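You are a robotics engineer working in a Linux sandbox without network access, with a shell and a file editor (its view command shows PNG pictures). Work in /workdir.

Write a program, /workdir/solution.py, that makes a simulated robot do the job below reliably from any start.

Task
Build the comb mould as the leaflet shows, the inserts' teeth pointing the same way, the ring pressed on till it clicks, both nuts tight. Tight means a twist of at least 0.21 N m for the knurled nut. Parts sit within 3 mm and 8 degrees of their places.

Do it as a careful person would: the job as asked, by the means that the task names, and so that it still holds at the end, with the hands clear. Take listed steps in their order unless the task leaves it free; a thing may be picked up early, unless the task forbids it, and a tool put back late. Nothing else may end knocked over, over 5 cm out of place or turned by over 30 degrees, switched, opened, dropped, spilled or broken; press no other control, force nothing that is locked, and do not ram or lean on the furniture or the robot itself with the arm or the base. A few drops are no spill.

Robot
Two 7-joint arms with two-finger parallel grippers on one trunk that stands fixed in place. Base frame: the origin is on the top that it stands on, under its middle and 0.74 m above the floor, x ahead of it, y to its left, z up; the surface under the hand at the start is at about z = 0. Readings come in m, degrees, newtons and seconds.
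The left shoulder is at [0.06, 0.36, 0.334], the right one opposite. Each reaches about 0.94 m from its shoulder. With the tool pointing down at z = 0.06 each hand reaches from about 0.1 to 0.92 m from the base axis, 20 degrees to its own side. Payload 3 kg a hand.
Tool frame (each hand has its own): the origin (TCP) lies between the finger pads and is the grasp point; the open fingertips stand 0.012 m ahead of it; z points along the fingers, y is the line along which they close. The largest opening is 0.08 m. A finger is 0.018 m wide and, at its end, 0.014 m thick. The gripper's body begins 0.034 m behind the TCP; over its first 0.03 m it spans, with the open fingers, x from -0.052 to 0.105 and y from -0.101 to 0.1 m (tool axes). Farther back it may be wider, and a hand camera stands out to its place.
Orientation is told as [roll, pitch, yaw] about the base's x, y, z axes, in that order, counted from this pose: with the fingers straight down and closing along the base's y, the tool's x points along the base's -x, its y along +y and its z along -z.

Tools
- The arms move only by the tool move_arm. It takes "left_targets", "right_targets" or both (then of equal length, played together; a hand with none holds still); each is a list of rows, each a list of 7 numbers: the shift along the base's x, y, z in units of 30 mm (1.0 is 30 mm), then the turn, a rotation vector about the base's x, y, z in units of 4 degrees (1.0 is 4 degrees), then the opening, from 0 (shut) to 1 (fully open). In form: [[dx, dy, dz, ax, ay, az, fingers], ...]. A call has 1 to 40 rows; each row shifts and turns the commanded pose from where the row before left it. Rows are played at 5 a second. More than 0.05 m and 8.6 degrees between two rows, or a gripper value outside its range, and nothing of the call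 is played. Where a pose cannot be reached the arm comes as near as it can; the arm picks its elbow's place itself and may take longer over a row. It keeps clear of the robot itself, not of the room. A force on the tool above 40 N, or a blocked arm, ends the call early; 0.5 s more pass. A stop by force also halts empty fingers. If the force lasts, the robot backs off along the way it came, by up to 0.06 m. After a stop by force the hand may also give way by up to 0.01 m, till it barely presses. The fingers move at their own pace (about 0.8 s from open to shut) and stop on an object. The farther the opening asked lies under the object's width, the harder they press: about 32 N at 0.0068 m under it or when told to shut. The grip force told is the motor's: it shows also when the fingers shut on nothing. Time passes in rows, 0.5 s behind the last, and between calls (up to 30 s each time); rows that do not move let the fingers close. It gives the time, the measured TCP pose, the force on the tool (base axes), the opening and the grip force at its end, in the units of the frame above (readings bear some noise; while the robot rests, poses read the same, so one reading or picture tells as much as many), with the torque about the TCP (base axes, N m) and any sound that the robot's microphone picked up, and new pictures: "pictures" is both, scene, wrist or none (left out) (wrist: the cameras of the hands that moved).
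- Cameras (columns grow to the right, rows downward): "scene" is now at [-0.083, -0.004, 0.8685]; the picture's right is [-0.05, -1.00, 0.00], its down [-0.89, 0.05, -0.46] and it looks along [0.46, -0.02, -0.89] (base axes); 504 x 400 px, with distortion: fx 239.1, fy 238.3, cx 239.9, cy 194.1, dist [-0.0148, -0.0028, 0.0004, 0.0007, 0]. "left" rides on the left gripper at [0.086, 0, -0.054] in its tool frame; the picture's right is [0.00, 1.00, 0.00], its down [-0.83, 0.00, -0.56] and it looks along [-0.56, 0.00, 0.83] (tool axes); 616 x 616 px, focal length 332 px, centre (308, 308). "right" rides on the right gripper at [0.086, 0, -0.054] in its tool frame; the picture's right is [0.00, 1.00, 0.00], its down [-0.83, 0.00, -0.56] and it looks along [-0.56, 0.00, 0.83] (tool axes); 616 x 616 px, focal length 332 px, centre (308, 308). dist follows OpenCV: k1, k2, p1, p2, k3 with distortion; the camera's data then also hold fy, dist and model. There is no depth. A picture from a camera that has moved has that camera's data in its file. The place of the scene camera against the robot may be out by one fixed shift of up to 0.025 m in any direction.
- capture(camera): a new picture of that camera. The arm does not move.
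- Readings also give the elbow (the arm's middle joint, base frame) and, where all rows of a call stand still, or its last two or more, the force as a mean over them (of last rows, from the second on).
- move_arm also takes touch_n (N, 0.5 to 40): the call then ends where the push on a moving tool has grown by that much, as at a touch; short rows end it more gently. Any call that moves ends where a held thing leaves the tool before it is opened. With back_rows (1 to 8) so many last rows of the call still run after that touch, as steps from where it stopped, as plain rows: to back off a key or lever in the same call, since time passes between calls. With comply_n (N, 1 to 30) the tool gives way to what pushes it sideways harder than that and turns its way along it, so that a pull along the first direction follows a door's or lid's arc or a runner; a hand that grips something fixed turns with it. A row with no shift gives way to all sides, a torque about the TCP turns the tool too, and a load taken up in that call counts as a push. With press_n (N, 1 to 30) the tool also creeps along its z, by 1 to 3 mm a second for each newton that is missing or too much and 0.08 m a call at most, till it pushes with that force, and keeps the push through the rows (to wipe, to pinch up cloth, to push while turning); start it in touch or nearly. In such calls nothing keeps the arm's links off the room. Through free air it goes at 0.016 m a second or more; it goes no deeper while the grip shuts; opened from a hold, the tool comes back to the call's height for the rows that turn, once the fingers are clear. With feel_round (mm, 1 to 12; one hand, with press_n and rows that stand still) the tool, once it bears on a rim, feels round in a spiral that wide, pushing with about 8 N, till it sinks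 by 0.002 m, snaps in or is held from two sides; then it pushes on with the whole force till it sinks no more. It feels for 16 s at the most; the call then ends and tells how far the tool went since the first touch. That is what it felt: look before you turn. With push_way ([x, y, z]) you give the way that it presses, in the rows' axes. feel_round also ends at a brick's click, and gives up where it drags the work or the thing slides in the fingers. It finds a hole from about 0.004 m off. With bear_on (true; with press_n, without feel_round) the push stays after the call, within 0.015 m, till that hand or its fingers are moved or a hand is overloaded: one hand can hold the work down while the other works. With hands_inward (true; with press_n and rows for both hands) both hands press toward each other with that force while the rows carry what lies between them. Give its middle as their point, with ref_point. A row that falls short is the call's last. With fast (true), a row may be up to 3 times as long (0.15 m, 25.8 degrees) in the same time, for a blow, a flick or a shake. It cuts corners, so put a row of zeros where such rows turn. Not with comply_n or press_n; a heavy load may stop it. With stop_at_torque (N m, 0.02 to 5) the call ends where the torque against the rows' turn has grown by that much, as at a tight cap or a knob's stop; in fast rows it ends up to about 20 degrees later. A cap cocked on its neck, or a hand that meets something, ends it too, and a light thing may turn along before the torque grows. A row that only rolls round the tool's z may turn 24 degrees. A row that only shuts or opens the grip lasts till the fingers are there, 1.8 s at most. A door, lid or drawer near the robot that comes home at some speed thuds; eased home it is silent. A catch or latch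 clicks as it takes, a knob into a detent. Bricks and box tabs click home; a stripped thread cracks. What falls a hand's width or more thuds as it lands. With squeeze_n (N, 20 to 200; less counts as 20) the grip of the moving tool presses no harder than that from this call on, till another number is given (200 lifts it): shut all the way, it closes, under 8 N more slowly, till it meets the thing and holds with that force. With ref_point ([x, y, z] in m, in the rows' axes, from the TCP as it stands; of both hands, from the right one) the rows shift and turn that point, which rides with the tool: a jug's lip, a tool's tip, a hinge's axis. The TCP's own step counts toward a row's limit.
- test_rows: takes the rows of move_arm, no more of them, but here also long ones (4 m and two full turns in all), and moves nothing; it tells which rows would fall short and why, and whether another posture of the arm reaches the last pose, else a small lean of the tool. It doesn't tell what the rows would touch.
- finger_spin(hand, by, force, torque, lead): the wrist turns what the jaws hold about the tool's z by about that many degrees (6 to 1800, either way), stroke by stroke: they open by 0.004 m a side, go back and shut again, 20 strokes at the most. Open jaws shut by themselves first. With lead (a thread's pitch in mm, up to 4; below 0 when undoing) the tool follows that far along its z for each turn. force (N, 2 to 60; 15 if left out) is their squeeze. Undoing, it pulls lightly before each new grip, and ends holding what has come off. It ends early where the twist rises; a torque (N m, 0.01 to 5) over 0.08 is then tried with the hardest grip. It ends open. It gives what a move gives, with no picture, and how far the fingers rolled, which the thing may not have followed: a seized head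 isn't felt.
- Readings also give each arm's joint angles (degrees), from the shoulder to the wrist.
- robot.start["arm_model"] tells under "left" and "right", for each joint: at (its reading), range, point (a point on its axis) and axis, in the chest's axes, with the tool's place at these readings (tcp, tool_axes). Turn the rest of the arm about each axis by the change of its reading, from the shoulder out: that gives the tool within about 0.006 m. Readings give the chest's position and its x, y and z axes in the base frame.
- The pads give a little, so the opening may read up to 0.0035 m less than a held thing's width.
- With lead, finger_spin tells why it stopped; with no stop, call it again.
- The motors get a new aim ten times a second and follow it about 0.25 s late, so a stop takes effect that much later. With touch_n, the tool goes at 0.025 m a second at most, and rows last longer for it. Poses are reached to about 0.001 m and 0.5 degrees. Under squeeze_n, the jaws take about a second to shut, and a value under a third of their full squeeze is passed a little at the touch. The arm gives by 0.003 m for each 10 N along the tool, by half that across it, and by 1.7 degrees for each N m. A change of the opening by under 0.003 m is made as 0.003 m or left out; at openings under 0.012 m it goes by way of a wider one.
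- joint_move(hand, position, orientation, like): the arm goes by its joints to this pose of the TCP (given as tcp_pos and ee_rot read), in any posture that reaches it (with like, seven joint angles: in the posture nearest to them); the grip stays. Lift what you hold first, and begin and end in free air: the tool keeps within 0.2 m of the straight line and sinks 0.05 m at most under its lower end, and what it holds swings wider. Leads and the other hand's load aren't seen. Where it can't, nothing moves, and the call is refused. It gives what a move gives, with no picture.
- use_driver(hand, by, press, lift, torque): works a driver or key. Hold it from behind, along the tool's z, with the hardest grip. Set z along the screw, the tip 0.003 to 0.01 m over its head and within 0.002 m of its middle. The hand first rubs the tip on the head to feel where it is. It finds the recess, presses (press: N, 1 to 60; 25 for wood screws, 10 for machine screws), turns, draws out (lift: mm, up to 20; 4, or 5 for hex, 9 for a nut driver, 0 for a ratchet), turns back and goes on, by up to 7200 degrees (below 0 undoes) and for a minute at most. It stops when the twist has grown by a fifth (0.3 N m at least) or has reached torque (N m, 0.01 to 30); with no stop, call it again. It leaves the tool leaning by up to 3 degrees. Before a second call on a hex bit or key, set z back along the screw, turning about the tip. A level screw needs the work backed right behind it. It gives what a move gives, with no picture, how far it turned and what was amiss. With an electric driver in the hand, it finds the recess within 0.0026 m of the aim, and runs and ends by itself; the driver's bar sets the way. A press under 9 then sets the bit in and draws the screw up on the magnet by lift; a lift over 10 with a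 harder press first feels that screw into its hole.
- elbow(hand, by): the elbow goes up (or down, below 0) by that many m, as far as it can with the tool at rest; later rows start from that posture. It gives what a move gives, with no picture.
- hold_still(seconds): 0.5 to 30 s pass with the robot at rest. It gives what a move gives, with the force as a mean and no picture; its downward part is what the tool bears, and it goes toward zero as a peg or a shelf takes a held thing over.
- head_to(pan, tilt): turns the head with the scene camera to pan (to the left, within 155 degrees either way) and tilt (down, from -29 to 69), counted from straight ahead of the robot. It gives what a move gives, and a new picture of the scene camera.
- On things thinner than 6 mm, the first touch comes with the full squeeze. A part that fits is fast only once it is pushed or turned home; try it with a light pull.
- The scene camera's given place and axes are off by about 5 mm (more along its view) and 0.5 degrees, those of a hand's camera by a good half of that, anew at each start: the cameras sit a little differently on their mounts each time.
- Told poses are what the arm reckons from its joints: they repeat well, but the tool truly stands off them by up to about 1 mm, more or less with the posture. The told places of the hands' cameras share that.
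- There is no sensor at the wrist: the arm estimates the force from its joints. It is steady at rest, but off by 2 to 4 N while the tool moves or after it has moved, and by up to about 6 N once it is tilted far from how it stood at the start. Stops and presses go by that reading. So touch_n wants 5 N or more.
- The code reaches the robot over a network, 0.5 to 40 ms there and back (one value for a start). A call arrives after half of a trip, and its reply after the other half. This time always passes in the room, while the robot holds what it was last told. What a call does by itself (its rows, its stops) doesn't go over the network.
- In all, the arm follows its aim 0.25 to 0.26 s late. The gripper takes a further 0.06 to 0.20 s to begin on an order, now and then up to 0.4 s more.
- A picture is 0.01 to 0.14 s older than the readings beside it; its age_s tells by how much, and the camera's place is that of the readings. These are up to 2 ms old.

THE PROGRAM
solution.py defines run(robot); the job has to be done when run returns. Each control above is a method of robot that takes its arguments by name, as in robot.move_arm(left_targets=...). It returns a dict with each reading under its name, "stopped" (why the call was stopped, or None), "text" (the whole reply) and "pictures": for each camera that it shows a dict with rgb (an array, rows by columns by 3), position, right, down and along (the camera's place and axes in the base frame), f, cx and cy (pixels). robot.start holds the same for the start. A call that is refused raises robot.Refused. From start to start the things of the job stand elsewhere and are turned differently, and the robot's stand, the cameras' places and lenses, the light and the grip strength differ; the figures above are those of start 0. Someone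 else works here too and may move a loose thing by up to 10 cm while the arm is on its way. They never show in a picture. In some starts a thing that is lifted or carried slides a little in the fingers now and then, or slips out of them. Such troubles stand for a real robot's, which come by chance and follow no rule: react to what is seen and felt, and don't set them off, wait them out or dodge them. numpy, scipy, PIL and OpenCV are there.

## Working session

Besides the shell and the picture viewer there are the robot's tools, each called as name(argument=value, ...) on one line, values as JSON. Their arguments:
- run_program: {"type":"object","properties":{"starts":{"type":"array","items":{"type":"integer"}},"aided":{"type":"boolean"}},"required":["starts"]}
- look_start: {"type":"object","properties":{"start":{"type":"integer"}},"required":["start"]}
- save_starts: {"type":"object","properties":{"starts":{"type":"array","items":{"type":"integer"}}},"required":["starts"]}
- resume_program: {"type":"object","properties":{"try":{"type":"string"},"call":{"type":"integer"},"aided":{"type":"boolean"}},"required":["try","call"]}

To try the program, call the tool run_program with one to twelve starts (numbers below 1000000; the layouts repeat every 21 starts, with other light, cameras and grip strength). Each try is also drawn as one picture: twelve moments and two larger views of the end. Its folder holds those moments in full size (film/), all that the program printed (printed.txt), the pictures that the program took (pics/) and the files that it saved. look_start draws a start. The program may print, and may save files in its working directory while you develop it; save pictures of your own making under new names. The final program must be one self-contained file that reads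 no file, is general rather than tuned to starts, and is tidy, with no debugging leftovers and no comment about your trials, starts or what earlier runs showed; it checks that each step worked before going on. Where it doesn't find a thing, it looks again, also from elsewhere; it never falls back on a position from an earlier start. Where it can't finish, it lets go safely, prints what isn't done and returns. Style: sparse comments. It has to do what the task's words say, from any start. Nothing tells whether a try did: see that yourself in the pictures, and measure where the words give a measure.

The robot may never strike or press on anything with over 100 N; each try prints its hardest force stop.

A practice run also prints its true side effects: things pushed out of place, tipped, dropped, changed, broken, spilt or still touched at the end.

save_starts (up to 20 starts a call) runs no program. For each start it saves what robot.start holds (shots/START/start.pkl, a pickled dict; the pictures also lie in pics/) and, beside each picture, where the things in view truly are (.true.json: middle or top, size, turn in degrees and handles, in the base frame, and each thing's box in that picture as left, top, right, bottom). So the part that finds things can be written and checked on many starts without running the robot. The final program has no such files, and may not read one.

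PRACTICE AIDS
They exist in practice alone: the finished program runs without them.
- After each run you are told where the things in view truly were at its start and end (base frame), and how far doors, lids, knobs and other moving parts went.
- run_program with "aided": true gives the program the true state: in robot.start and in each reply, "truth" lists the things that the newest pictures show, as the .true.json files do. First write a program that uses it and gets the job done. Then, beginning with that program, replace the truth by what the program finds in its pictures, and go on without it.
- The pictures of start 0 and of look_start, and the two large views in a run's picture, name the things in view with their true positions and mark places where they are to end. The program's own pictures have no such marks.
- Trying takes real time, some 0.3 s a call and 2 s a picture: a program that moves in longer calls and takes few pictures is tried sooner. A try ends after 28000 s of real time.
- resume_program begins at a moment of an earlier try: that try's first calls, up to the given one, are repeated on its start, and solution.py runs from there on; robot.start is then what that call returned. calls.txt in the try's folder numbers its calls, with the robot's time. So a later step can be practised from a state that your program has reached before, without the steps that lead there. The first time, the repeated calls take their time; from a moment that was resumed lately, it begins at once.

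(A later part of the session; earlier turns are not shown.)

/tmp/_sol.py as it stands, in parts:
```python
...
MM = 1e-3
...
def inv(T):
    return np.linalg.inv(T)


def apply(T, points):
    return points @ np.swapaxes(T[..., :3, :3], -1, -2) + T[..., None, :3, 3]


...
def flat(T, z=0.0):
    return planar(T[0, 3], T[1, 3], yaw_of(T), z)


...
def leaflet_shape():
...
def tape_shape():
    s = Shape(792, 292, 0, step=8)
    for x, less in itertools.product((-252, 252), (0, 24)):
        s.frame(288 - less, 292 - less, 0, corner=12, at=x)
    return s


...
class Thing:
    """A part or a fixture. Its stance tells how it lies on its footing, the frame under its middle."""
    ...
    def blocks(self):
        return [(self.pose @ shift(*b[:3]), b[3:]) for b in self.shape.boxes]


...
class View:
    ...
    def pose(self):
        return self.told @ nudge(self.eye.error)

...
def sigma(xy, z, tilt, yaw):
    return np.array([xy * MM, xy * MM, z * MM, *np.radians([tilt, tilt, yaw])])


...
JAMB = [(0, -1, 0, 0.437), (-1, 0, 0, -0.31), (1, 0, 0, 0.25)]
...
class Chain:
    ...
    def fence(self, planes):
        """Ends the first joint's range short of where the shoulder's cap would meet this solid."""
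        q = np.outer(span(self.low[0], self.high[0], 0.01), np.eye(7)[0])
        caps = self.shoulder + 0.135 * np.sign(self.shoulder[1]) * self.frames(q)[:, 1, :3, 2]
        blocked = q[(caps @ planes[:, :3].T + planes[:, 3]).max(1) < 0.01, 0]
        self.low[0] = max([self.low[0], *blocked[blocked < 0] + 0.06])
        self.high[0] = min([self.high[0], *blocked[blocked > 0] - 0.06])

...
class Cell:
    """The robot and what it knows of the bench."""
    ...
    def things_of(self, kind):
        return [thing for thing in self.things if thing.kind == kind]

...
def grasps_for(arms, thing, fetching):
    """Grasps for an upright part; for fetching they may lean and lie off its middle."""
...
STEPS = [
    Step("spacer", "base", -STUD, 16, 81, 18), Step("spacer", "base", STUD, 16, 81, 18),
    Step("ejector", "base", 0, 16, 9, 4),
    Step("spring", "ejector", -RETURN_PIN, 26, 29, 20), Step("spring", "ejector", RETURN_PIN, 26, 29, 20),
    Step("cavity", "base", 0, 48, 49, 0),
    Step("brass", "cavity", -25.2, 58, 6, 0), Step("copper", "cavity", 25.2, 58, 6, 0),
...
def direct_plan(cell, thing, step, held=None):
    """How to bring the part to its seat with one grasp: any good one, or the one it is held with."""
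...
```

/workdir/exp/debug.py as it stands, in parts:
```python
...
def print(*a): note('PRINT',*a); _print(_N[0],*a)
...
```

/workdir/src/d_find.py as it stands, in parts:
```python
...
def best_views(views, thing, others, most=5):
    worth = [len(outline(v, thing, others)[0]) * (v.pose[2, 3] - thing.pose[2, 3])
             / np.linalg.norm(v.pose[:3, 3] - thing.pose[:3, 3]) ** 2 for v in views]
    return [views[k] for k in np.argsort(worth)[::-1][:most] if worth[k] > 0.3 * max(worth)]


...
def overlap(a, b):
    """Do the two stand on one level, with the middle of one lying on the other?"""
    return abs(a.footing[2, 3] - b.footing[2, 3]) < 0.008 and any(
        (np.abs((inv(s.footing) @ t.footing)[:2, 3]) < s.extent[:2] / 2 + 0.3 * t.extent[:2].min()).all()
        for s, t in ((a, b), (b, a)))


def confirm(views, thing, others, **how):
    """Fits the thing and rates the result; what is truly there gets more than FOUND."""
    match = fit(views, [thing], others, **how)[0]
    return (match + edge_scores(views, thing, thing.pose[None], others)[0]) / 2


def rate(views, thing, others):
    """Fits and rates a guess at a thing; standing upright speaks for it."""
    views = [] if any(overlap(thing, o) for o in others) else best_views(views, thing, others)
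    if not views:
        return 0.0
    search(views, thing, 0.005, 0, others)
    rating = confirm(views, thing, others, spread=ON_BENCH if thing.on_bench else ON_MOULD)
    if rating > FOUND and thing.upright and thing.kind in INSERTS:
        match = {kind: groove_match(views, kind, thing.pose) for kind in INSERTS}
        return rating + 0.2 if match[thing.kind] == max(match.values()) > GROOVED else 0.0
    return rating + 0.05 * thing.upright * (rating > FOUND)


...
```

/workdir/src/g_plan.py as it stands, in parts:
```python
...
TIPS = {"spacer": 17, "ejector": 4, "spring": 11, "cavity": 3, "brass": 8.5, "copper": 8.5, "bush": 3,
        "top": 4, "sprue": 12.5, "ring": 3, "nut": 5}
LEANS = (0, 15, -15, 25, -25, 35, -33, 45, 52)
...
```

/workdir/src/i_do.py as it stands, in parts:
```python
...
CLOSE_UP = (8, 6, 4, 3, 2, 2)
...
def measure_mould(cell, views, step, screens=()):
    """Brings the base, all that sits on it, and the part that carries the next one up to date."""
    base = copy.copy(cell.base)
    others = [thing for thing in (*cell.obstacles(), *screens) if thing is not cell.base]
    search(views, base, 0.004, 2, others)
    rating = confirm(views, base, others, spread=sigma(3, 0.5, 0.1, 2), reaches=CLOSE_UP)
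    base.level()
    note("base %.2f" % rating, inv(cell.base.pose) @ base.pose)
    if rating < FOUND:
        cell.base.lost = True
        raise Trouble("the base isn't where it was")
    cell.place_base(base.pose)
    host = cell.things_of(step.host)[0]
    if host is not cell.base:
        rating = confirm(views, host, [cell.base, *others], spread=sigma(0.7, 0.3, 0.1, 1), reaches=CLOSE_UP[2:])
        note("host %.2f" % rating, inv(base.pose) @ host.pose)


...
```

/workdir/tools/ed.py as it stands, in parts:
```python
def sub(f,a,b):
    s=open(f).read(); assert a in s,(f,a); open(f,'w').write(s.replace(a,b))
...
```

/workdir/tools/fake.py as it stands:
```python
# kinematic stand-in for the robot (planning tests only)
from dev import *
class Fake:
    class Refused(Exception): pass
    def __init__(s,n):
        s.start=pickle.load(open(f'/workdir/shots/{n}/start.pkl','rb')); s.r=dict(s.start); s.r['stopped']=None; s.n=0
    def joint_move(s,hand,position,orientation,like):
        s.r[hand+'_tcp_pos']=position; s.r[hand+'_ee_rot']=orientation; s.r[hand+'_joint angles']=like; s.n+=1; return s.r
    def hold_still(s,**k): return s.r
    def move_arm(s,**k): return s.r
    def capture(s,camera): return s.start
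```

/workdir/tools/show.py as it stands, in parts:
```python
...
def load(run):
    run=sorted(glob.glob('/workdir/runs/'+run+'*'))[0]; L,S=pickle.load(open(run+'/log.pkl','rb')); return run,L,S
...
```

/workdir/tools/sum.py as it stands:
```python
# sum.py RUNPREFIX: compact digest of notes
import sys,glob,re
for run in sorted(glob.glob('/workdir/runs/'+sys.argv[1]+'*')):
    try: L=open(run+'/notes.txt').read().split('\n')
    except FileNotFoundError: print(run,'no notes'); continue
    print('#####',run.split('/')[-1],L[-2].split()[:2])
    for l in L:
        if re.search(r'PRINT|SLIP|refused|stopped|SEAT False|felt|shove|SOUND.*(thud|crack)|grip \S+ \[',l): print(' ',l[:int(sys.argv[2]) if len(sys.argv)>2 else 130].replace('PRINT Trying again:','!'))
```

```bash
cd /workdir; python tools/sum.py 040 150; awk '$1>600' runs/040_start113/notes.txt | cut -c1-200 | head -90
```

```text
##### 040_start105 ['878', '1534s']
  274 374s ! the cavity isn't where it was.
  282 386s SEAT False (-103.4 156.9 -48.1|-0.0 0.0 -6.5)
  419 561s felt [-2.   0.4  0.5] : it sank and bears again, or is
  541 714s stopped DEVIATES left from [ 34.4  19.2   0.6 125.3  -0.6  35.5  37.2] asked [  51.    -1.7    0.1  155.    -0.1   26.7 -128.3] got [  38.9  
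  542 716s stopped DEVIATES left from [  38.9   -1.8   12.4  154.9    0.8   26.9 -129.1] asked [  56.6   -1.5   -0.   164.8   -0.    16.7 -183.4] got [ 
  878 1534s PRINT The mould is built.
##### 040_start112 ['783', '1365s']
  2 11s stopped DEVIATES left from [  8.6   0.9   4.6 116.4  -0.1  62.7  13.2] asked [ 30.9   2.8   0.  129.7   0.   47.5 -29.1] got [ 16.9   2.8  14.1 
  5 14s stopped DEVIATES left from [ 16.9   2.8  14.1 129.8  -1.1  47.4 -28.3] asked [ 42.7   0.2  -0.  133.    0.   46.8  42.7] got [ 23.7   0.   19.  
  264 373s felt [0.5 0.1 0. ] ): it sank and bears again, or i
  301 419s felt [ 0.3 -0.6  0.2] ): it sank and bears again, or i
  338 473s felt [ 0.5 -1.4  0. ] ): it sank and bears again, or i
  443 603s refused 3 [  0.6 -40.   -0.2 115.   -0.3 105.    0.5] [  49.6   31.7    0.   100.9    0.    47.4 -104.3]
  783 1365s PRINT The mould is built.
##### 040_start113 ['847', '1200s']
  115 175s stopped DEVIATES right from [ 64.5   6.    3.6 157.5  61.3  32.1  32.1] asked [ 47.4  36.1   0.3  90.6   2.7  74.1 -17.5] got [ 62.2  16.4   
  115 175s stopped joint_move {} stopped (right hand): the held thing left the tool; the commanded pose is now the measured one [14.9, -40.1, 0.1, 115.1
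  115 175s SLIP at [216.1  75.1  72.5] in base [-325.8  -18.9   72.9] 175
  115 175s ! the spacer slipped out.
  123 186s SEAT False (-408.0 -32.9 -15.8|-0.0 -0.0 89.3)
  136 202s ! the spacer isn't where it was.
  147 221s SEAT False (-444.5 46.9 -15.7|0.0 0.0 67.4)
  311 442s grip 0.40 [0.  2.5 0. ] (-0.2 -0.0 2.5|-0.0 0.3 -0.0)
  328 460s == cavity shove
  387 555s felt [-0.3  0.4  0.2] ): it sank and bears again, or i
  445 626s stopped joint_move {} stopped (right hand): the held thing left the tool; the commanded pose is now the measured one [14.7, -40.1, 0.2, 115.2
  445 626s SLIP at [333.3  14.9  45.4] in base [-200.4  -58.8   45.6] 626
  445 626s ! the copper slipped out.
  457 648s SEAT False (-225.3 -61.6 -58.2|-0.0 0.0 -171.7)
  468 672s stopped DEVIATES left from [ 32.5  24.2   0.1 116.2  -0.1  39.7  23.2] asked [  58.4    4.3    0.   155.1    0.    20.6 -123. ] got [  50.1  
  643 887s stopped move_arm {} stopped in row 4 (right hand): the held thing left the tool; the commanded pose is now the measured one [15.1, -40.0, -0.
  643 887s SLIP at [ 491.8 -105.2   45.3] in base [ -23.9 -150.6   45.4] 887
  643 887s ! the sprue slipped out.
  654 902s SEAT False (-23.9 -149.8 -73.0|0.0 0.0 9.0)
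  847 1200s PRINT Not done: sprue, ring, nut, nut.
##### 040_start119 ['872', '1483s']
  48 73s stopped DEVIATES right from [12.8 51.8 -3.2 53.   2.4 75.2 70.2] asked [ 73.6  -6.    0.  140.4  -0.   45.6  13.6] got [ 65.   -6.    8.7 140.4
  173 252s ! the ejector isn't where it was.
  181 265s SEAT False (-159.2 153.7 -16.0|0.0 -0.0 -86.3)
  566 756s felt [ 0.9 -0.9 -0.4] ): it sank and bears again, or i
  680 890s stopped DEVIATES left from [  3.7  13.3  33.1 140.3 -13.1  28.9 -82.4] asked [ -5.1   2.3  46.8 150.   -1.7  28.1 -86.7] got [  2.5   1.9  39
  872 1483s PRINT The mould is built.
##### 040_start121 ['813', '1434s']
  86 148s felt [-0.4 -0.2  0.3] 
  95 157s stopped DEVIATES left from [ 60.9  -6.5   7.3 157.1 -38.   46.9 -38.3] asked [ 69.2  -4.1  -0.  150.2 -34.2  50.7 -42. ] got [ 61.4  -4.    7.
  104 166s stopped DEVIATES left from [ 55.7   3.4   4.3 144.9 -40.1  46.1 -45.2] asked [ -7.4  -1.1  -0.  155.6   7.3  53.1   6.7] got [ 18.7  -1.1 -26
  107 168s stopped DEVIATES left from [ 18.7  -1.1 -26.4 155.5   6.7  53.2   7.1] asked [ -4.3  -0.4  -0.  165.6  10.8  42.4   5.9] got [ 20.   -0.4 -24
  114 177s stopped DEVIATES left from [ 19.7  -0.9 -24.3 165.8  10.2  42.5   6.3] asked [ 50.3  -2.5  -6.1 150.1 -25.7  49.6 -34.7] got [ 42.3  -2.6   2
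  115 178s stopped DEVIATES left from [ 42.3  -2.6   2.1 150.2 -25.3  49.5 -34.7] asked [ 60.    3.3  -0.2 145.1 -39.8  45.7 -45.6] got [ 49.4   3.4  10
  122 192s felt [-0.4 -0.8 -0.6] : it sank and bears again, or is
  127 198s stopped DEVIATES left from [ 47.8   6.2  11.3 145.1 -43.6  43.9 -42.5] asked [ 66.   -2.6  -0.3 152.2 -38.   46.5 -41.4] got [ 50.7  -2.8  15
  203 285s stopped DEVIATES right from [ 63.1  17.7   4.3 124.4  -1.6  37.6 -64.1] asked [ 72.4   5.7   0.  142.2   0.8  31.9 -61. ] got [ 65.    5.7   
  267 360s grip 0.84 [-1.  7.  0.] (-0.6 -0.1 6.6|-0.1 0.4 0.1)
  335 449s stopped DEVIATES right from [ 62.   16.9   4.2 125.5  -1.7  37.6 -65.5] asked [ 71.1   4.8   0.  143.5   0.3  31.6 -62.1] got [ 63.8   4.7   
  551 697s stopped DEVIATES left from [ 53.4  -2.9   1.6 153.6  -1.3  29.3 -80.9] asked [ 62.8   1.4   0.8 156.3  33.5  40.9  29.8] got [ 54.6   1.4   8
  707 1118s stopped move_arm {} stopped in row 4 (left hand): the held thing left the tool; the commanded pose is now the measured one [63.3, 24.7, 0.8,
  707 1118s SLIP at [ 289.9 -114.8   45.5] in base [ 144.6 -128.8   44.9] 1.12e+03
  707 1118s ! the nut slipped out.
  813 1434s PRINT The mould is built.
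##### 040_start122 ['823', '1418s']
  77 137s stopped DEVIATES right from [ 55.8 -10.6   1.7 169.4  53.6  36.2  37.5] asked [ 72.7   0.4   0.2 166.2  76.   28.3  28.5] got [ 64.4   0.4   8
  111 180s stopped DEVIATES right from [ 38.1   1.9   1.6 145.   19.3  57.6  22.8] asked [ 59.2   0.5   1.3 157.1  66.4  28.9  48.2] got [ 47.6   0.5  1
  128 207s felt [-0.   0.7 -0.4] ): it sank and bears again, or i
  177 266s stopped DEVIATES right from [ 40.3   1.5   4.5 148.9  -0.2  29.7 -17.4] asked [ 52.6   1.5   0.  152.2   0.   26.3 -40.4] got [ 43.4   1.6   
  269 370s stopped DEVIATES right from [ 49.3   8.1   2.5 138.6  -0.4  33.3 -41.1] asked [ 60.5  -2.4  -0.  153.1   0.   29.3 -32.6] got [ 53.2  -2.4   
  300 408s stopped DEVIATES right from [ 48.5   6.4   1.9 141.4  -1.1  32.5 -41.6] asked [ 60.6  -2.   -0.  152.8  -0.5  29.4 -31.8] got [ 53.2  -2.    
  353 470s stopped DEVIATES right from [ 48.7   8.7   3.6 137.9  -1.3  33.2 -39.3] asked [ 62.3   0.8  -0.  148.9  -0.6  30.2 -29.8] got [ 53.5   0.6   
  390 507s stopped DEVIATES right from [ 45.4   3.8   2.8 144.9  -0.6  31.3 -44.2] asked [ 58.6  -5.3   0.  156.7  -0.3  28.7 -34.1] got [ 50.2  -5.4   
  527 683s stopped DEVIATES right from [ 28.6  23.9   1.  133.2  -0.9  22.9 -59.7] asked [ 46.6   2.4   0.2 147.4  -0.2  30.2 -45.3] got [ 39.    2.4   
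  528 684s stopped DEVIATES right from [ 39.    2.4   7.8 147.3  -0.9  30.4 -44.5] asked [ 52.6   1.4   0.  152.3   0.   26.3 -40.4] got [ 41.7   1.6  1
  817 1412s stopped DEVIATES right from [ 21.9  -5.6  25.6 161.    6.1  24.  -54.3] asked [ 44.8  -0.4  -0.  150.5   0.2  29.8 -51.6] got [ 20.2  -0.4  
  823 1418s PRINT The mould is built.
##### 040_start140 ['886', '1523s']
  91 148s felt [-0.4  0.9 -1.1] ): it sank and bears again, or i
  171 245s ! the ejector isn't where it was.
  179 258s SEAT False (181.2 -123.9 -16.3|-0.0 0.1 85.4)
  665 856s grip 0.77 [-2.  1.  0.] (-2.6 -0.1 1.4|0.0 0.6 -0.0)
  886 1523s PRINT The mould is built.
##### 040_start143 ['919', '1600s']
  2 11s stopped DEVIATES left from [ 12.5  -6.8   5.9 126.1   0.8  60.7  18. ] asked [  2.6  -2.8  21.1 136.5   1.4  46.2 -37.3] got [ 17.   -2.5   6.7 
  76 125s stopped DEVIATES right from [ 55.5 -10.6   2.  169.4  53.3  36.4  37.7] asked [ 72.8   0.3   0.2 166.2  75.5  28.4  28.8] got [ 64.2   0.3   8
  110 170s stopped DEVIATES right from [ 38.1   2.2   1.5 144.6  19.2  57.9  22.7] asked [ 59.3   0.3   1.3 157.1  66.3  28.9  48.5] got [ 47.7   0.3  1
  173 250s stopped DEVIATES right from [ 21.1  20.2   0.1 140.1  -0.9  19.6  52. ] asked [ 44.8   1.3   0.  149.1  -0.2  29.6 -17.3] got [ 28.1  15.1  -
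  173 250s stopped joint_move {} stopped (right hand): the held thing left the tool; the commanded pose is now the measured one [0.2, -40.1, -0.1, 115.0
  173 250s SLIP at [ 478.7 -138.3   71.5] in base [122.8 156.2  71.2] 250
  173 250s ! the ejector slipped out.
  184 265s SEAT False (-162.3 -167.8 -16.2|-0.0 -0.0 66.6)
  189 278s stopped DEVIATES right from [ 47.3   8.1   4.7 138.6  -1.4  33.6 -39.9] asked [ 60.6  -2.7   0.  153.1  -0.   29.6 -32.4] got [ 51.2  -2.7   
  206 297s stopped DEVIATES right from [ 42.5   1.    2.7 149.7  -0.4  29.3 -18.9] asked [ 52.7   1.4  -0.  152.2  -0.   26.4 -40.3] got [ 45.5   1.5   
  219 314s stopped DEVIATES right from [ 47.9   6.2   2.6 141.5  -0.8  32.4 -42.1] asked [ 60.7  -2.4   0.  153.   -0.3  29.4 -32.3] got [ 52.6  -2.4   
  237 330s ! the spring isn't where it was.
  248 344s SEAT False (162.4 272.4 -26.2|0.0 0.0 87.9)
  253 355s stopped DEVIATES right from [ 49.1   9.5   1.8 135.   -0.4  35.7 -12. ] asked [ 62.3   5.   -0.  141.4  -0.   33.6  -1. ] got [ 55.    5.    
  282 385s stopped DEVIATES right from [ 47.9   7.5   2.5 139.9  -0.4  31.8 -12.6] asked [ 62.3   5.8   0.  142.3  -0.   31.   -1. ] got [ 54.3   5.9   
  325 431s stopped DEVIATES right from [ 49.1   8.1   3.  138.8  -0.8  33.  -40.5] asked [ 60.6  -2.4   0.  153.   -0.   29.4 -32.5] got [ 53.   -2.5   
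  409 531s stopped DEVIATES right from [ 48.3   8.7   4.  137.9  -1.1  33.3 -39.6] asked [ 62.4   0.7  -0.  149.1  -0.1  30.1 -30.5] got [ 53.1   0.6   
  446 569s stopped DEVIATES right from [ 46.2   3.9   2.2 144.5  -1.4  32.3 -43.7] asked [ 58.7  -5.3   0.  156.3  -1.   29.7 -33.7] got [ 50.9  -5.4   
  501 643s stopped J1 move_arm [23.8, 32.9, -4.5, 130.7, -49.7, 3.6, -110.4]
  502 644s stopped J1 move_arm [23.8, 32.9, -4.5, 130.7, -49.7, 3.6, -110.4]
  582 758s stopped move_arm {} stopped in row 4 (right hand): the held thing left the tool; the commanded pose is now the measured one [-0.5, -40.0, 0.2
  582 758s SLIP at [ 509.4 -104.9   45.1] in base [ 91.9 188.3  45.1] 758
  582 758s ! the top slipped out.
  593 773s SEAT False (-91.2 -189.7 -63.9|-0.0 -0.0 26.8)
  598 785s stopped DEVIATES right from [ 47.9   8.2   4.  138.4  -0.9  33.8 -40.1] asked [ 60.7  -2.5   0.  153.   -0.   29.6 -32.4] got [ 51.8  -2.6   
  628 818s stopped DEVIATES right from [ 48.5   6.2   1.9 141.5   0.   32.2 -42.8] asked [ 60.6  -2.3  -0.  153.    0.4  29.2 -32.9] got [ 53.2  -2.4   
  635 825s stopped DEVIATES right from [ 40.4  -3.    2.7 151.7   0.8  31.2  39. ] asked [ 53.8   5.2  -0.  141.   -0.   33.9  50.7] got [ 45.4   5.4   
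  638 828s stopped DEVIATES right from [ 45.3   5.3   8.3 140.8  -1.3  34.1  51.8] asked [ 52.7   0.2  -0.  152.   -0.   27.8  49.6] got [ 44.4   0.3   
  844 1301s felt [ 0.  -0.1  6.9] ): it sank and bears again, or i
  913 1594s stopped DEVIATES right from [ 24.6  -5.3  22.7 160.8   4.9  24.2 -33.3] asked [ 42.4  -1.1   0.  151.3  -0.1  29.9 -33.6] got [ 22.   -1.   
  919 1600s PRINT The mould is built.
604 833s base 0.81 (0.1 -0.2 0.4|0.0 0.0 -0.0)
604 833s seen 0.91
604 833s SEAT True (0.2 -0.2 -0.0|0.0 -0.0 0.1)
604 833s checkpoint sprue
604 833s == sprue ('fetch', 'right', 1.5, None, 35)
611 842s see sprue 0.65 [866.7 -22.4  -1.3]
614 846s held 20.5 22
619 860s put down -0.895 [ 491.2 -105.2    0. ]
621 862s checkpoint sprue
621 862s == sprue ('direct', 'right', 4.2, np.float64(0.0), 0)
633 875s base 0.82 (-0.0 0.3 -0.2|0.0 0.0 0.1)
633 875s host 0.91 (0.2 -0.5 64.2|-0.0 -0.0 0.1)
639 881s see sprue 0.72 [ 491.9 -105.3    0.2]
642 885s held 20 22
643 887s stopped move_arm {} stopped in row 4 (right hand): the held thing left the tool; the commanded pose is now the measured one [15.1, -40.0, -0.1, 115.0, 0.0, 104.9, 15.1] [28.2, 20.9, 2.0, 136.
643 887s SLIP at [ 491.8 -105.2   45.3] in base [ -23.9 -150.6   45.4] 887
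643 887s PRINT Trying again: the sprue slipped out.
643 887s checkpoint sprue
654 902s recognise sprue [('+', 0.74, 0, [492, -105, 0]), ('', 0.72, 129, [521, 27, 26]), ('', 0.62, 0, [492, -105, 1])]
654 902s SEAT False (-23.9 -149.8 -73.0|0.0 0.0 9.0)
654 902s == sprue ('fetch', 'right', 0.6, None, 0)
661 943s see sprue 0.73 [ 492.4 -105.     0.3]
664 948s held 20.8 22
668 954s put down 0.521 [ 491.2 -105.2    0. ]
670 957s checkpoint sprue
670 957s == sprue ('fetch', 'right', 0.6, None, 0)
677 963s see sprue 0.74 [ 491.1 -105.2    0.2]
680 968s held 20.3 22
684 975s put down 0.268 [ 491.2 -105.2    0. ]
686 977s checkpoint sprue
686 977s == sprue ('fetch', 'right', 0.6, None, 0)
693 984s see sprue 0.72 [ 491.5 -104.6    0.1]
696 988s held 20.5 22
700 995s put down 0.132 [ 491.2 -105.2    0. ]
702 998s checkpoint sprue
702 998s == sprue ('fetch', 'right', 0.6, None, 0)
709 1004s see sprue 0.70 [ 491.5 -105.     0.6]
712 1009s held 20.3 22
716 1016s put down 0.589 [ 491.2 -105.2    0. ]
718 1018s checkpoint sprue
718 1018s == sprue ('fetch', 'right', 0.6, None, 0)
725 1025s see sprue 0.71 [ 491.5 -105.1    0.1]
728 1029s held 20.5 22
732 1039s put down 0.376 [ 491.2 -105.2    0. ]
734 1042s checkpoint sprue
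734 1042s == sprue ('fetch', 'right', 0.6, None, 0)
741 1052s see sprue 0.73 [ 491.1 -105.3    0.5]
744 1056s held 20.5 22
748 1066s put down 0.283 [ 491.2 -105.2    0. ]
750 1069s checkpoint sprue
750 1069s == sprue ('fetch', 'right', 0.6, None, 0)
757 1079s see sprue 0.71 [ 491.6 -105.1    0.5]
760 1084s held 20.5 22
764 1090s put down 0.573 [ 491.2 -105.2    0. ]
766 1093s checkpoint sprue
766 1093s == sprue ('fetch', 'right', 0.6, None, 0)
773 1099s see sprue 0.72 [ 491.2 -105.2    0.3]
776 1104s held 20.5 22
780 1111s put down 0.458 [ 491.2 -105.2    0. ]
782 1113s checkpoint sprue
782 1113s == sprue ('fetch', 'right', 0.6, None, 0)
789 1120s see sprue 0.71 [ 491.6 -105.5    0.4]
792 1124s held 20.3 22
796 1132s put down 0.373 [ 491.2 -105.2    0. ]
798 1134s checkpoint sprue
798 1134s == sprue ('fetch', 'right', 0.6, None, 0)
805 1140s see sprue 0.72 [ 491.4 -104.9    0. ]
808 1145s held 20.5 22
812 1152s put down -0.0884 [ 491.2 -105.2    0. ]
814 1155s checkpoint sprue
814 1155s == sprue ('fetch', 'right', 0.6, None, 0)
821 1161s see sprue 0.69 [ 491.8 -105.3    0.8]
824 1166s held 20.3 22
828 1172s put down 0.8 [ 491.2 -105.2    0. ]
830 1175s checkpoint sprue
830 1175s == sprue ('fetch', 'right', 0.6, None, 0)
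837 1182s see sprue 0.70 [ 491.1 -105.5    0.4]
840 1186s held 20.5 22
844 1193s put down 0.528 [ 491.2 -105.2    0. ]
847 1200s PRINT Not done: sprue, ring, nut, nut.
```

```bash
cd /workdir/tools && cat t_plan.py dev.py t_why.py resume.py | head -150
```

```text
from fake import *
def setup(s):
    r=Fake(s); c=Cell(r); V=[View(r.start['pictures'][a.name],a.eye,a.mount) for a in c.arms]
    for v in V: v.eye.sight([v])
    c.find_room(V); c.things=true_things(truth(s)); c.surveyed=True; c.base=c.things_of('base')[0]; c.base.seated=True; c.face_base()
    return c
def name(g): return '%s t%d s%d'%(g.arm.name[0],np.degrees(np.arcsin(g.tool[2,0])),g.side*1e3)
if __name__=='__main__':
  for s in map(int,sys.argv[1:]):
    c=setup(s); out='';t0=time.time()
    for step in STEPS:
        T=[t for t in c.things if t.kind==step.kind and not t.seated]; seat=seat_of(c,step)
        if not T: th=Thing(step.kind,seat); c.things.append(th); th.seated=True; continue
        th=T[0]; t1=time.time()
        p=direct_plan(c,th,step)
        if not p or p.cost>DEAR:
            f=fetch_plan(c,th)
            out+=' [%s %s'%(step.kind[:4],th.pose[:2,3])+(' (%.1f)'%p.cost if p else '')
            if not f:
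                try: g,w=shove_plan(c,th); out+=' SHOVE %s %s'%(name(g),w); th.pose=shift(*w)@th.pose; f=fetch_plan(c,th)
                except Trouble: pass
            if f:
                out+=' %s %.1f'%(name(f.grasp),f.cost); g=f.grasp._replace(side=0); th.pose=f.pose
                th.pose=resting_place(c,th,g,step); out+=' -> %s'%th.pose[:2,3]
                p=direct_plan(c,th,step)
            else: out+=' NOFETCH'; p=None
            out+=']'
        if p: out+=' %s:%s%.1f'%(step.kind[:4],p.grasp.arm.name[0],p.cost)+('d%d'%(p.drop*1e3) if p.drop else '')
        else: out+=' NONE'
        if time.time()-t1>6: out+='(%ds)'%(time.time()-t1)
        th.pose=seat; th.seated=True
    print(s,out,round(time.time()-t0),flush=True)
import sys,glob,pickle,time,os
sys.path.insert(0,'/workdir/tools')
src=''.join(open(f).read() for f in sorted(glob.glob('/workdir/src/*.py')))
open('/tmp/_sol.py','w').write(src); sys.path.insert(0,'/tmp')
import _sol
from _sol import *
_sol.note=lambda *a:print(*a) if os.environ.get('NOTE') else None
from rect import save
from truth import truth
np.set_printoptions(precision=2,suppress=True,linewidth=170)
KIND={'mould base':'base','ejector plate':'ejector','spacer block':'spacer','return spring':'spring','cavity plate':'cavity','brass comb insert':'brass','copper comb insert':'copper','guide bush':'bush','top plate':'top','sprue bush':'sprue','locating ring':'ring','knurled nut':'nut','bush stand':'stand'}
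def true_things(tr): return [Thing(KIND[t['name']],planar(*t['centre'][:2],t['yaw'],t['foot_top_z'][0])) for t in tr if t['name'] in KIND]
MOUNT0=np.eye(4); MOUNT0[:3,:3]=Rotation.from_matrix(np.array([[0,1,0],[-.8271,0,-.562],[-.562,0,.8271]]).T).as_matrix(); MOUNT0[:3,3]=[.086,0,-.054]
def overlay(view,things,size=440,centre=None,r=None,others=None,gam=.7):
    t=centre or things[0]
    uv=view.project(apply(t.pose,t.shape.rows[:,:3])); uv=np.clip(uv,0,615); c=(uv.max(0)+uv.min(0))/2
    r=r or np.ptp(uv,axis=0).max()/2+10; s=size/2/r
    M=np.array([[-s,0,size/2+s*c[0]],[0,-s,size/2+s*c[1]]])
    im=cv2.warpAffine(view.rgb,M,(size,size),flags=cv2.INTER_CUBIC); im=(255*(im/255.)**gam).astype('u1')
    for th in things:
        p,_,_=outline(view,th,things if others is None else others)
        for q in view.project(apply(th.pose,p))@M[:,:2].T+M[:,2]: cv2.circle(im,tuple((q*16).astype(int)),14,(255,0,255),-1,cv2.LINE_AA,4)
    return im
def load_survey(f):
    start,data=pickle.load(open(f,'rb'))
    class R: pass
    R.start=start; c=Cell(R); arms={a.name:a for a in c.arms}; V=[]; T={}
    for t in start.get('truth',[]): T[(t['name'],tuple(t['centre']))]=t
    for cam,p,tr in data:
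        for t in tr or []: T[(t['name'],tuple(t['centre']))]=t
        if cam=='scene': continue
        p['rgb']=cv2.imdecode(p['rgb'],1); V.append(View(p,arms[cam].eye,arms[cam].mount))
    V0=[View(start['pictures'][a.name],a.eye,a.mount) for a in c.arms]
    for v in V0: v.eye.sight([v]+[w for w in V if w.eye is v.eye])
    c.find_room(V0)
    return c,V0+V,true_things(list(T.values()))
def residuals(V,things,others,reach=3):
    """per edge group: outward shift, dz (mm) from all views"""
    acc={}
    for th in things:
        rows=th.shape.rows; P=rows[:,:3]
        brk=np.r_[True,(np.linalg.norm(np.diff(P,axis=0),axis=1)>max(th.shape.step,3)*1.2e-3)|((rows[1:,3:6]*rows[:-1,3:6]).sum(1)<.8)|(np.abs(np.diff(rows[:,6:9],axis=0)).sum(1)>.8)]
        idx=np.flatnonzero(brk).tolist()+[len(P)]
        for a,b in zip(idx,idx[1:]):
            g=copy.copy(th); g.shape=copy.copy(th.shape); g.shape.rows=r=rows[a:b]; c=r[:,:3].mean(0)
            circ=r[0,3:6]@r[-1,3:6]<.9999 or np.linalg.norm(r[:,3:6].mean(0))<.5
            name=('circ d%.1f'%(2e3*np.linalg.norm(r[0,:3]-c)) if circ else 'rod r%.1f'%(1e3*r[0,9]) if r[0,9] else 'line')+' '+str(np.round(c*1e3,1)+0)
            for v in V:
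                p,t,w=outline(v,g,[o for o in others if o is not th])
                if len(p)<3: continue
                uv,n=image_edges(v,th.pose,p,t); off,clear,br=find_edges(v,uv,n,reach)
                out=np.cross(t,(0,0,1.)) if not r[0,9] else unit((p-c)*(1,1,0))
                if not circ and not r[0,9]: out=out*np.sign(out@c+1e-9)[:,None]
                J=np.column_stack([((v.project(apply(th.pose,p+d*1e-3))-uv)*n).sum(1) for d in (out,np.array([0,0,1.]))]+[br])
                acc.setdefault((th.kind,name),[]).append(np.column_stack([J,off,clear**2/(clear**2+.16)]))
    for k,a in acc.items():
        a=np.vstack(a); x=np.zeros(3)
        for i in range(6):
            w=a[:,4]/(1+((a[:,3]-a[:,:3]@x)/(1.5 if i<3 else .7))**2)**2
            x=np.linalg.solve(a[:,:3].T@(a[:,:3]*w[:,None])+np.diag([.3,.3,30]),a[:,:3].T@(w*a[:,3]))
        print(k[0],k[1],'out %.2f dz %.2f glare %.2f  n %d in %.2f'%(*x,len(a),w.mean()))
from t_plan import *
def rooms(c,arm,q,opening,th):
    F=arm.chain.frames(q); out={}
    other=c.other(arm)
    clouds=dict(post=POST,oped=other.chain.pedestal,oarm=other.chain.beads(PARK)[len(other.chain.pedestal):],own=arm.chain.pedestal,leaf=thing_beads(c.leaflet))
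    for t in c.things:
        if t is not th: clouds[t.kind+str(id(t)%10)]=thing_beads(t)
    for n,cl in clouds.items():
        for k,(a,b,r) in enumerate(arm.chain.capsules(F)):
            if k>=(7 if n=='own' else 2): out[n,'c%d'%k]=(segment_distance(a,b,cl[:,:3])-cl[:,3]).min()-r
        for k,(T,h) in enumerate(hand_boxes(opening)):
            out[n,'h%d'%k]=(box_distance(F[:,7]@T,h,cl[:,:3])-cl[:,3]).min()
    return [(k,round(float(v)*1e3)) for k,v in sorted(out.items(),key=lambda x:x[1])[:3]]
def why(s,kind,xy,top=8):
    c=setup(s); th=min([t for t in c.things if t.kind==kind],key=lambda t:np.linalg.norm(t.pose[:2,3]-xy))
    print(s,kind,th.pose[:2,3]*1e3,round(yaw_of(th.pose)))
    G=[g for g in grasps_for(c.arms,th,True) if not g.side]; P=like_poses(th,th.pose); V=Visits(c,th,P,G); R=[]
    for k in np.argwhere(np.isfinite(V.cost)):
        k=tuple(k); g=V.grasps[k[-1]]
        r=rooms(c,g.arm,V.q[k],opening_for(g),th)
        R.append((r[0][1],name(g),round(yaw_of(V.tools[k]@DOWN)),r))
    for r in sorted(R,key=lambda r:-r[0])[:top]: print('  ',*r[1:])
    return c,th
if __name__=='__main__':
    why(0,'copper',(.143,.202)); why(10,'ring',(.15,-.28))
# resume.py RUN CALL [extra.py]: builds solution.py that continues from a checkpoint
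import sys,pickle,base64,subprocess,glob
run,call=sorted(glob.glob('/workdir/runs/'+sys.argv[1]+'*'))[0],int(sys.argv[2])
S=pickle.load(open(run+'/log.pkl','rb'))[1][call]
subprocess.run(['python','/workdir/tools/build.py','/workdir/exp/debug.py'])
with open('/workdir/solution.py','a') as f:
    f.write('\n_RESUME=%r\n'%base64.b64encode(pickle.dumps((call,S))).decode())
    for e in sys.argv[3:]: f.write(open(e).read())
print(run.split('/')[-1],call)
```

```bash
cd /workdir/tools && cat > state.py <<'EOF'
from t_plan import *
def state(run,call):
    run=sorted(glob.glob('/workdir/runs/'+run+'*'))[0]; S=pickle.load(open(run+'/log.pkl','rb'))[1][call]
    s=int(run.split('start')[-1]); r=Fake(s%21); r.start['arm_model']=S['model']; c=Cell(r); T=[]
    c.tape=Thing('tape',S['tape'],tape_shape()); c.leaflet=Thing('leaflet',S['leaflet'],leaflet_shape()); c.surveyed=True
    for k,p,st,se,m in S['things']:
        t=Thing(k,p,stance=st); t.seated=se; c.things.append(t); t.lost=m
        if k=='base': c.base=t
    for a in c.arms: a.chain.fence(JAMB@inv(c.tape.pose))
    return c,STEPS[S['step']]
EOF
cat > t_tmp.py <<'EOF'
from state import *
for call in (621,670):
    c,step=state('040_start113',call); th=c.things_of('sprue')[0]
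    print(th.pose,th.stance,sep='\n'); print(len(grasps_for(c.arms,th,False)))
    p=direct_plan(c,th,step); print(p and p.cost)
    print([(t.kind,t.seated,t.lost,(t.pose[:3,3]*1e3).astype(int).tolist()) for t in c.things])
EOF
python t_tmp.py
```

```text
[[ 1.   -0.    0.    0.49]
 [ 0.    1.    0.   -0.11]
 [ 0.    0.    1.    0.  ]
 [ 0.    0.    0.    1.  ]]
[[1. 0. 0. 0.]
 [0. 1. 0. 0.]
 [0. 0. 1. 0.]
 [0. 0. 0. 1.]]
2
4.174069042816441
[('copper', True, False, [564, 35, 58]), ('brass', True, False, [514, 43, 58]), ('top', True, False, [540, 38, 64]), ('spacer', True, False, [475, 49, 16]), ('stand', False, False, [795, 35, 0]), ('spacer', True, False, [605, 27, 16]), ('ejector', True, False, [540, 39, 16]), ('base', True, False, [540, 38, 0]), ('cavity', True, False, [540, 39, 48]), ('nut', False, False, [717, 249, 0]), ('nut', False, False, [616, 149, 0]), ('ring', False, False, [602, -64, 0]), ('spring', True, False, [502, 45, 26]), ('bush', True, False, [475, 49, 64]), ('bush', True, False, [605, 28, 64]), ('spring', True, False, [577, 33, 26]), ('sprue', False, False, [491, -105, 0])]
[[-1.    0.    0.    0.49]
 [-0.   -1.    0.   -0.1 ]
 [ 0.    0.    1.    0.  ]
 [ 0.    0.    0.    1.  ]]
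[[1. 0. 0. 0.]
 [0. 1. 0. 0.]
 [0. 0. 1. 0.]
 [0. 0. 0. 1.]]
2
None
[('copper', True, False, [564, 36, 57]), ('brass', True, False, [514, 44, 57]), ('top', True, False, [540, 38, 64]), ('spacer', True, False, [475, 50, 15]), ('stand', False, False, [795, 35, 0]), ('spacer', True, False, [605, 27, 15]), ('ejector', True, False, [540, 39, 15]), ('base', True, False, [540, 39, 0]), ('cavity', True, False, [540, 39, 48]), ('nut', False, False, [717, 249, 0]), ('nut', False, False, [616, 149, 0]), ('ring', False, np.False_, [602, -64, 0]), ('spring', True, False, [502, 45, 25]), ('bush', True, False, [475, 50, 63]), ('bush', True, False, [605, 28, 63]), ('spring', True, False, [577, 33, 25]), ('sprue', False, False, [491, -104, 0])]
```

```bash
cd /workdir && cat tools/ed.py; grep -h "PRINT Trying" runs/0{21,29,30,36,40}*/notes.txt | sed -E 's/^[0-9]+ [0-9]+s PRINT Trying again: //' | sort | uniq -c | sort -rn | head -40; grep -H "SLIP" runs/0{14,16,21,29,30,36,40}*/notes.txt | cut -c6-120 | head -60
```

```text
def sub(f,a,b):
    s=open(f).read(); assert a in s,(f,a); open(f,'w').write(s.replace(a,b))
def cut(f,a,b,new):
    s=open(f).read(); i=s.index(a); j=s.index(b,i) if b else len(s); open(f,'w').write(s[:i]+new+s[j:])
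     66 the left arm was stopped.
     13 no hand can get at the ejector.
     13 no free way for the left arm.
     11 stopped (left hand): the arm was blocked (upper arm on something outside); the commanded pose is now the measured one.
      7 the nut slipped out.
      6 the spacer slipped out.
      4 the top slipped out.
      3 the sprue slipped out.
      3 the spring isn't where it was.
      3 the ejector slipped out.
      3 the ejector can't be found.
      3 the brass slipped out.
      3 stopped (left hand): the arm was blocked; the commanded pose is now the measured one.
      2 the spring or something near it was in the fingers' way.
      2 the spacer didn't come between the fingers.
      2 the ejector isn't where it was.
      2 the copper slipped out.
      1 the spacer isn't where it was.
      1 the ring slipped out.
      1 the nut isn't where it was.
      1 the ejector has moved a little.
      1 the copper has moved a little.
      1 the cavity slipped out.
      1 the cavity isn't where it was.
      1 the bush doesn't go down to its seat.
016_start1/notes.txt:306 392s SLIP at [ 506.5 -185.7   66.1] in base [200.5  18.9  66.3] 392
016_start1/notes.txt:440 545s SLIP at [476.2 193.3  44.4] in base [-177.4  -20.8   44.5] 545
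021_start1/notes.txt:485 624s SLIP at [820.4 294.   45.6] in base [-286.8  320.    45.7] 624
021_start1/notes.txt:608 785s SLIP at [840.8  98.2  45. ] in base [-91.  346.2  44.9] 785
021_start10/notes.txt:109 172s SLIP at [454.4 369.8  64.5] in base [-49.  273.7  65.1] 172
021_start10/notes.txt:517 676s SLIP at [213.8 -44.2  43.8] in base [  59.5 -193.3   43.7] 676
029_start49/notes.txt:311 447s SLIP at [534.7  65.6 118.9] in base [ 25.5   0.7 118.8] 447
029_start50/notes.txt:105 167s SLIP at [224.7  82.8  75.4] in base [-319.   -10.7   76. ] 167
029_start50/notes.txt:360 493s SLIP at [313.  141.7  44.5] in base [-241.1   62.    45.1] 493
029_start50/notes.txt:421 582s SLIP at [ 592.1 -127.5   52.7] in base [  79.2 -156.6   53.2] 582
029_start50/notes.txt:715 951s SLIP at [615.8 146.8  50.5] in base [ 55.7 117.7  50.8] 951
030_start45/notes.txt:71 127s SLIP at [341.5  40.4  56.8] in base [-185.7    2.2   56.8] 127
030_start45/notes.txt:308 443s SLIP at [459.5 -54.2  98. ] in base [-55.7 -75.4  98.4] 443
030_start46/notes.txt:514 708s SLIP at [672.7  85.1  42.9] in base [-177.7  192.5   43.2] 708
030_start46/notes.txt:607 846s SLIP at [608.9  28.2  84.7] in base [-197.4  109.2   84.9] 846
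030_start54/notes.txt:90 152s SLIP at [411.  545.3  44.9] in base [130.9 366.5  44.9] 152
030_start57/notes.txt:337 479s SLIP at [496.1  12.6  45. ] in base [175.2  38.1  45.3] 479
030_start57/notes.txt:518 698s SLIP at [337.  178.9 188.9] in base [  -0.4 -110.   188.6] 698
030_start57/notes.txt:575 804s SLIP at [619.6  12.8  97.7] in base [184.5 160.6  97.4] 804
030_start57/notes.txt:810 1301s SLIP at [439.4  32.   73.2] in base [152.1 -17.   73.2] 1.3e+03
036_start63/notes.txt:146 223s SLIP at [519.2  39.2  31.3] in base [-0.   0.2 30.9] 223
036_start63/notes.txt:1150 1948s SLIP at [ 517.8 -105.2   44.2] in base [  -5.9 -143.8   43.4] 1.95e+03
036_start63/notes.txt:1175 2004s SLIP at [557.3 -73.7  83.3] in base [  34.6 -113.7   82.5] 2e+03
036_start63/notes.txt:1207 2076s SLIP at [609.9 -35.2 102.3] in base [ 88.5 -77.  101.5] 2.08e+03
036_start82/notes.txt:108 168s SLIP at [180.4  10.2  44.2] in base [-379.8  -17.9   44.7] 168
036_start82/notes.txt:177 268s SLIP at [566.3 110.  187.7] in base [  4.7  86.9 187.8] 268
040_start113/notes.txt:115 175s SLIP at [216.1  75.1  72.5] in base [-325.8  -18.9   72.9] 175
040_start113/notes.txt:445 626s SLIP at [333.3  14.9  45.4] in base [-200.4  -58.8   45.6] 626
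040_start113/notes.txt:643 887s SLIP at [ 491.8 -105.2   45.3] in base [ -23.9 -150.6   45.4] 887
040_start121/notes.txt:707 1118s SLIP at [ 289.9 -114.8   45.5] in base [ 144.6 -128.8   44.9] 1.12e+03
040_start143/notes.txt:173 250s SLIP at [ 478.7 -138.3   71.5] in base [122.8 156.2  71.2] 250
040_start143/notes.txt:582 758s SLIP at [ 509.4 -104.9   45.1] in base [ 91.9 188.3  45.1] 758
```

```bash
cd /workdir && awk '$1>160 && $1<195' runs/040_start119/notes.txt | cut -c1-170; echo;  awk '$1>160 && $1<190' runs/040_start140/notes.txt | cut -c1-170; echo; awk '$1>250 && $1<295' runs/040_start105/notes.txt | cut -c1-170; echo; awk '$1>100 && $1<160' runs/040_start113/notes.txt | cut -c1-200; echo;  awk '$1>225 && $1<260' runs/040_start143/notes.txt | grep -v DEVI| cut -c1-200
```

```text
166 245s base 0.83 (-0.5 -0.1 0.1|-0.0 0.0 -0.0)
173 252s see ejector 0.16 [558.2 -62.9   0.4]
173 252s PRINT Trying again: the ejector isn't where it was.
173 252s checkpoint ejector
181 265s recognise ejector [('+', 0.98, 0, [612, -80, 0]), ('', 0.45, 89, [670, -77, 0]), ('', 0.32, 180, [615, -66, 0])]
181 265s SEAT False (-159.2 153.7 -16.0|0.0 -0.0 -86.3)
181 265s == ejector ('direct', 'right', 2.1, np.float64(0.0), 0)
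191 278s base 0.82 (-0.2 0.0 0.1|0.0 -0.0 -0.0)

165 238s base 0.80 (-0.0 -0.1 -0.1|0.0 -0.0 0.0)
171 245s see ejector 0.15 [548.6 -64.2   0.2]
171 245s PRINT Trying again: the ejector isn't where it was.
171 245s checkpoint ejector
179 258s recognise ejector [('+', 0.95, 0, [631, -49, 0]), ('', 0.45, 89, [611, -78, 0]), ('', 0.33, 180, [558, -52, 0])]
179 258s SEAT False (181.2 -123.9 -16.3|-0.0 0.1 85.4)
179 258s == ejector ('direct', 'right', 2.1, np.float64(0.0), 0)
189 274s base 0.80 (0.1 0.0 0.0|-0.0 -0.0 -0.0)

251 348s held 55.9 56
256 357s put down 0.726 [ 558.7 -185.8    0. ]
258 360s checkpoint cavity
258 360s == cavity ('direct', 'right', 1.1, np.float64(0.0), 0)
268 368s base 0.81 (0.2 -0.1 -0.2|0.0 0.0 -0.0)
274 374s see cavity 0.43 [ 558.9 -185.6    0.2]
274 374s PRINT Trying again: the cavity isn't where it was.
274 374s checkpoint cavity
282 386s recognise cavity [('+', 0.82, 0, [627, -114, 0]), ('', 0.67, 180, [627, -114, 0]), ('', 0.3, 89, [440, -59, 0])]
282 386s SEAT False (-103.4 156.9 -48.1|-0.0 0.0 -6.5)
282 386s == cavity ('fetch', 'right', 2.0, None, 0)
289 394s see cavity 0.90 [ 627.8 -114.3    0.2]
292 400s held 56 56

104 160s base 0.86 (-0.2 0.0 -0.2|-0.0 0.0 0.0)
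110 167s see spacer 0.94 [148.2 -17.8  -0.1]
113 172s held 23.5 24
115 175s stopped DEVIATES right from [ 64.5   6.    3.6 157.5  61.3  32.1  32.1] asked [ 47.4  36.1   0.3  90.6   2.7  74.1 -17.5] got [ 62.2  16.4   0.9 133.6  29.6  47.4  30.5]
115 175s stopped joint_move {} stopped (right hand): the held thing left the tool; the commanded pose is now the measured one [14.9, -40.1, 0.1, 115.1, 0.0, 104.9, 14.8] [62.2, 16.4, 0.9, 133.6, 29.6,
115 175s SLIP at [216.1  75.1  72.5] in base [-325.8  -18.9   72.9] 175
115 175s PRINT Trying again: the spacer slipped out.
115 175s checkpoint spacer
123 186s recognise spacer [('+', 0.97, 0, [197, 63, 0]), ('', 0.46, 89, [194, 68, 0]), ('', 0.44, 89, [199, 64, 0])]
123 186s SEAT False (-408.0 -32.9 -15.8|-0.0 -0.0 89.3)
123 186s == spacer ('direct', 'right', 3.3, np.float64(0.0), 27)
130 195s base 0.86 (-0.0 -0.1 0.0|0.0 -0.0 0.0)
136 202s see spacer 0.54 [197.8  64.2  -0.6]
136 202s PRINT Trying again: the spacer isn't where it was.
136 202s checkpoint spacer
147 221s recognise spacer [('+', 0.92, 0, [175, 148, 0]), ('', 0.36, 89, [176, 149, 0]), ('', 0.29, 0, [138, 107, 0])]
147 221s SEAT False (-444.5 46.9 -15.7|0.0 0.0 67.4)
147 221s == spacer ('direct', 'right', 3.4, np.float64(0.0), 28)
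154 231s base 0.86 (-0.1 0.0 0.1|0.0 -0.0 -0.0)

231 323s base 0.83 (-0.0 -0.1 -0.0|0.0 0.0 0.0)
231 323s host 0.94 (-0.3 0.3 15.5|0.0 0.0 0.2)
237 330s see spring 0.35 [632.3 -78.1   0.2]
237 330s PRINT Trying again: the spring isn't where it was.
237 330s checkpoint spring
248 344s recognise spring [('+', 0.89, 0, [595, -131, 0]), ('', 0.32, 89, [593, -132, 0]), ('', 0.31, 89, [603, -148, 0])]
248 344s SEAT False (162.4 272.4 -26.2|0.0 0.0 87.9)
248 344s == spring ('direct', 'right', 4.8, np.float64(0.018000000000000002), 0)
258 358s base 0.80 (-0.1 0.1 0.1|-0.0 0.0 0.1)
258 358s host 0.93 (-0.2 0.2 15.8|0.0 -0.0 0.1)
```

```bash
cd /workdir && python - <<'EOF'
import sys; sys.path.insert(0,'tools')
from ed import *
sub('src/g_plan.py','"sprue": 12.5','"sprue": 13')
sub('src/i_do.py','''        rating = confirm(views, host, [cell.base, *others], spread=sigma(0.7, 0.3, 0.1, 1), reaches=CLOSE_UP[2:])
''','''        before = host.pose
        rating = confirm(views, host, [cell.base, *others], spread=sigma(0.7, 0.3, 0.1, 1), reaches=CLOSE_UP[2:])
        host.pose = before @ flat(inv(before) @ host.pose)
''')
sub('src/d_find.py','''def confirm(views, thing, others, **how):''','''def buried(thing, others):
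    """Would the thing's middle lie inside or under one of the other blocks?"""
    middle = apply(thing.pose, thing.shape.size[None] * Z / 2)
    bodies = [o.blocks()[0] for o in others if not o.shape.round]
    places = [(apply(inv(T), middle)[0], half) for T, half in bodies]
    return any((np.abs(p[:2]) < half[:2]).all() and p[2] < half[2] - 3 * MM for p, half in places)


def confirm(views, thing, others, **how):''')
sub('src/d_find.py','''    views = [] if any(overlap(thing, o) for o in others) else best_views(views, thing, others)
''','''    views = [] if buried(thing, others) or any(overlap(thing, o) for o in others) else best_views(views, thing, others)
''')
EOF
python tools/build.py exp/debug.py exp/drop.py
```

```text
2176 lines
```

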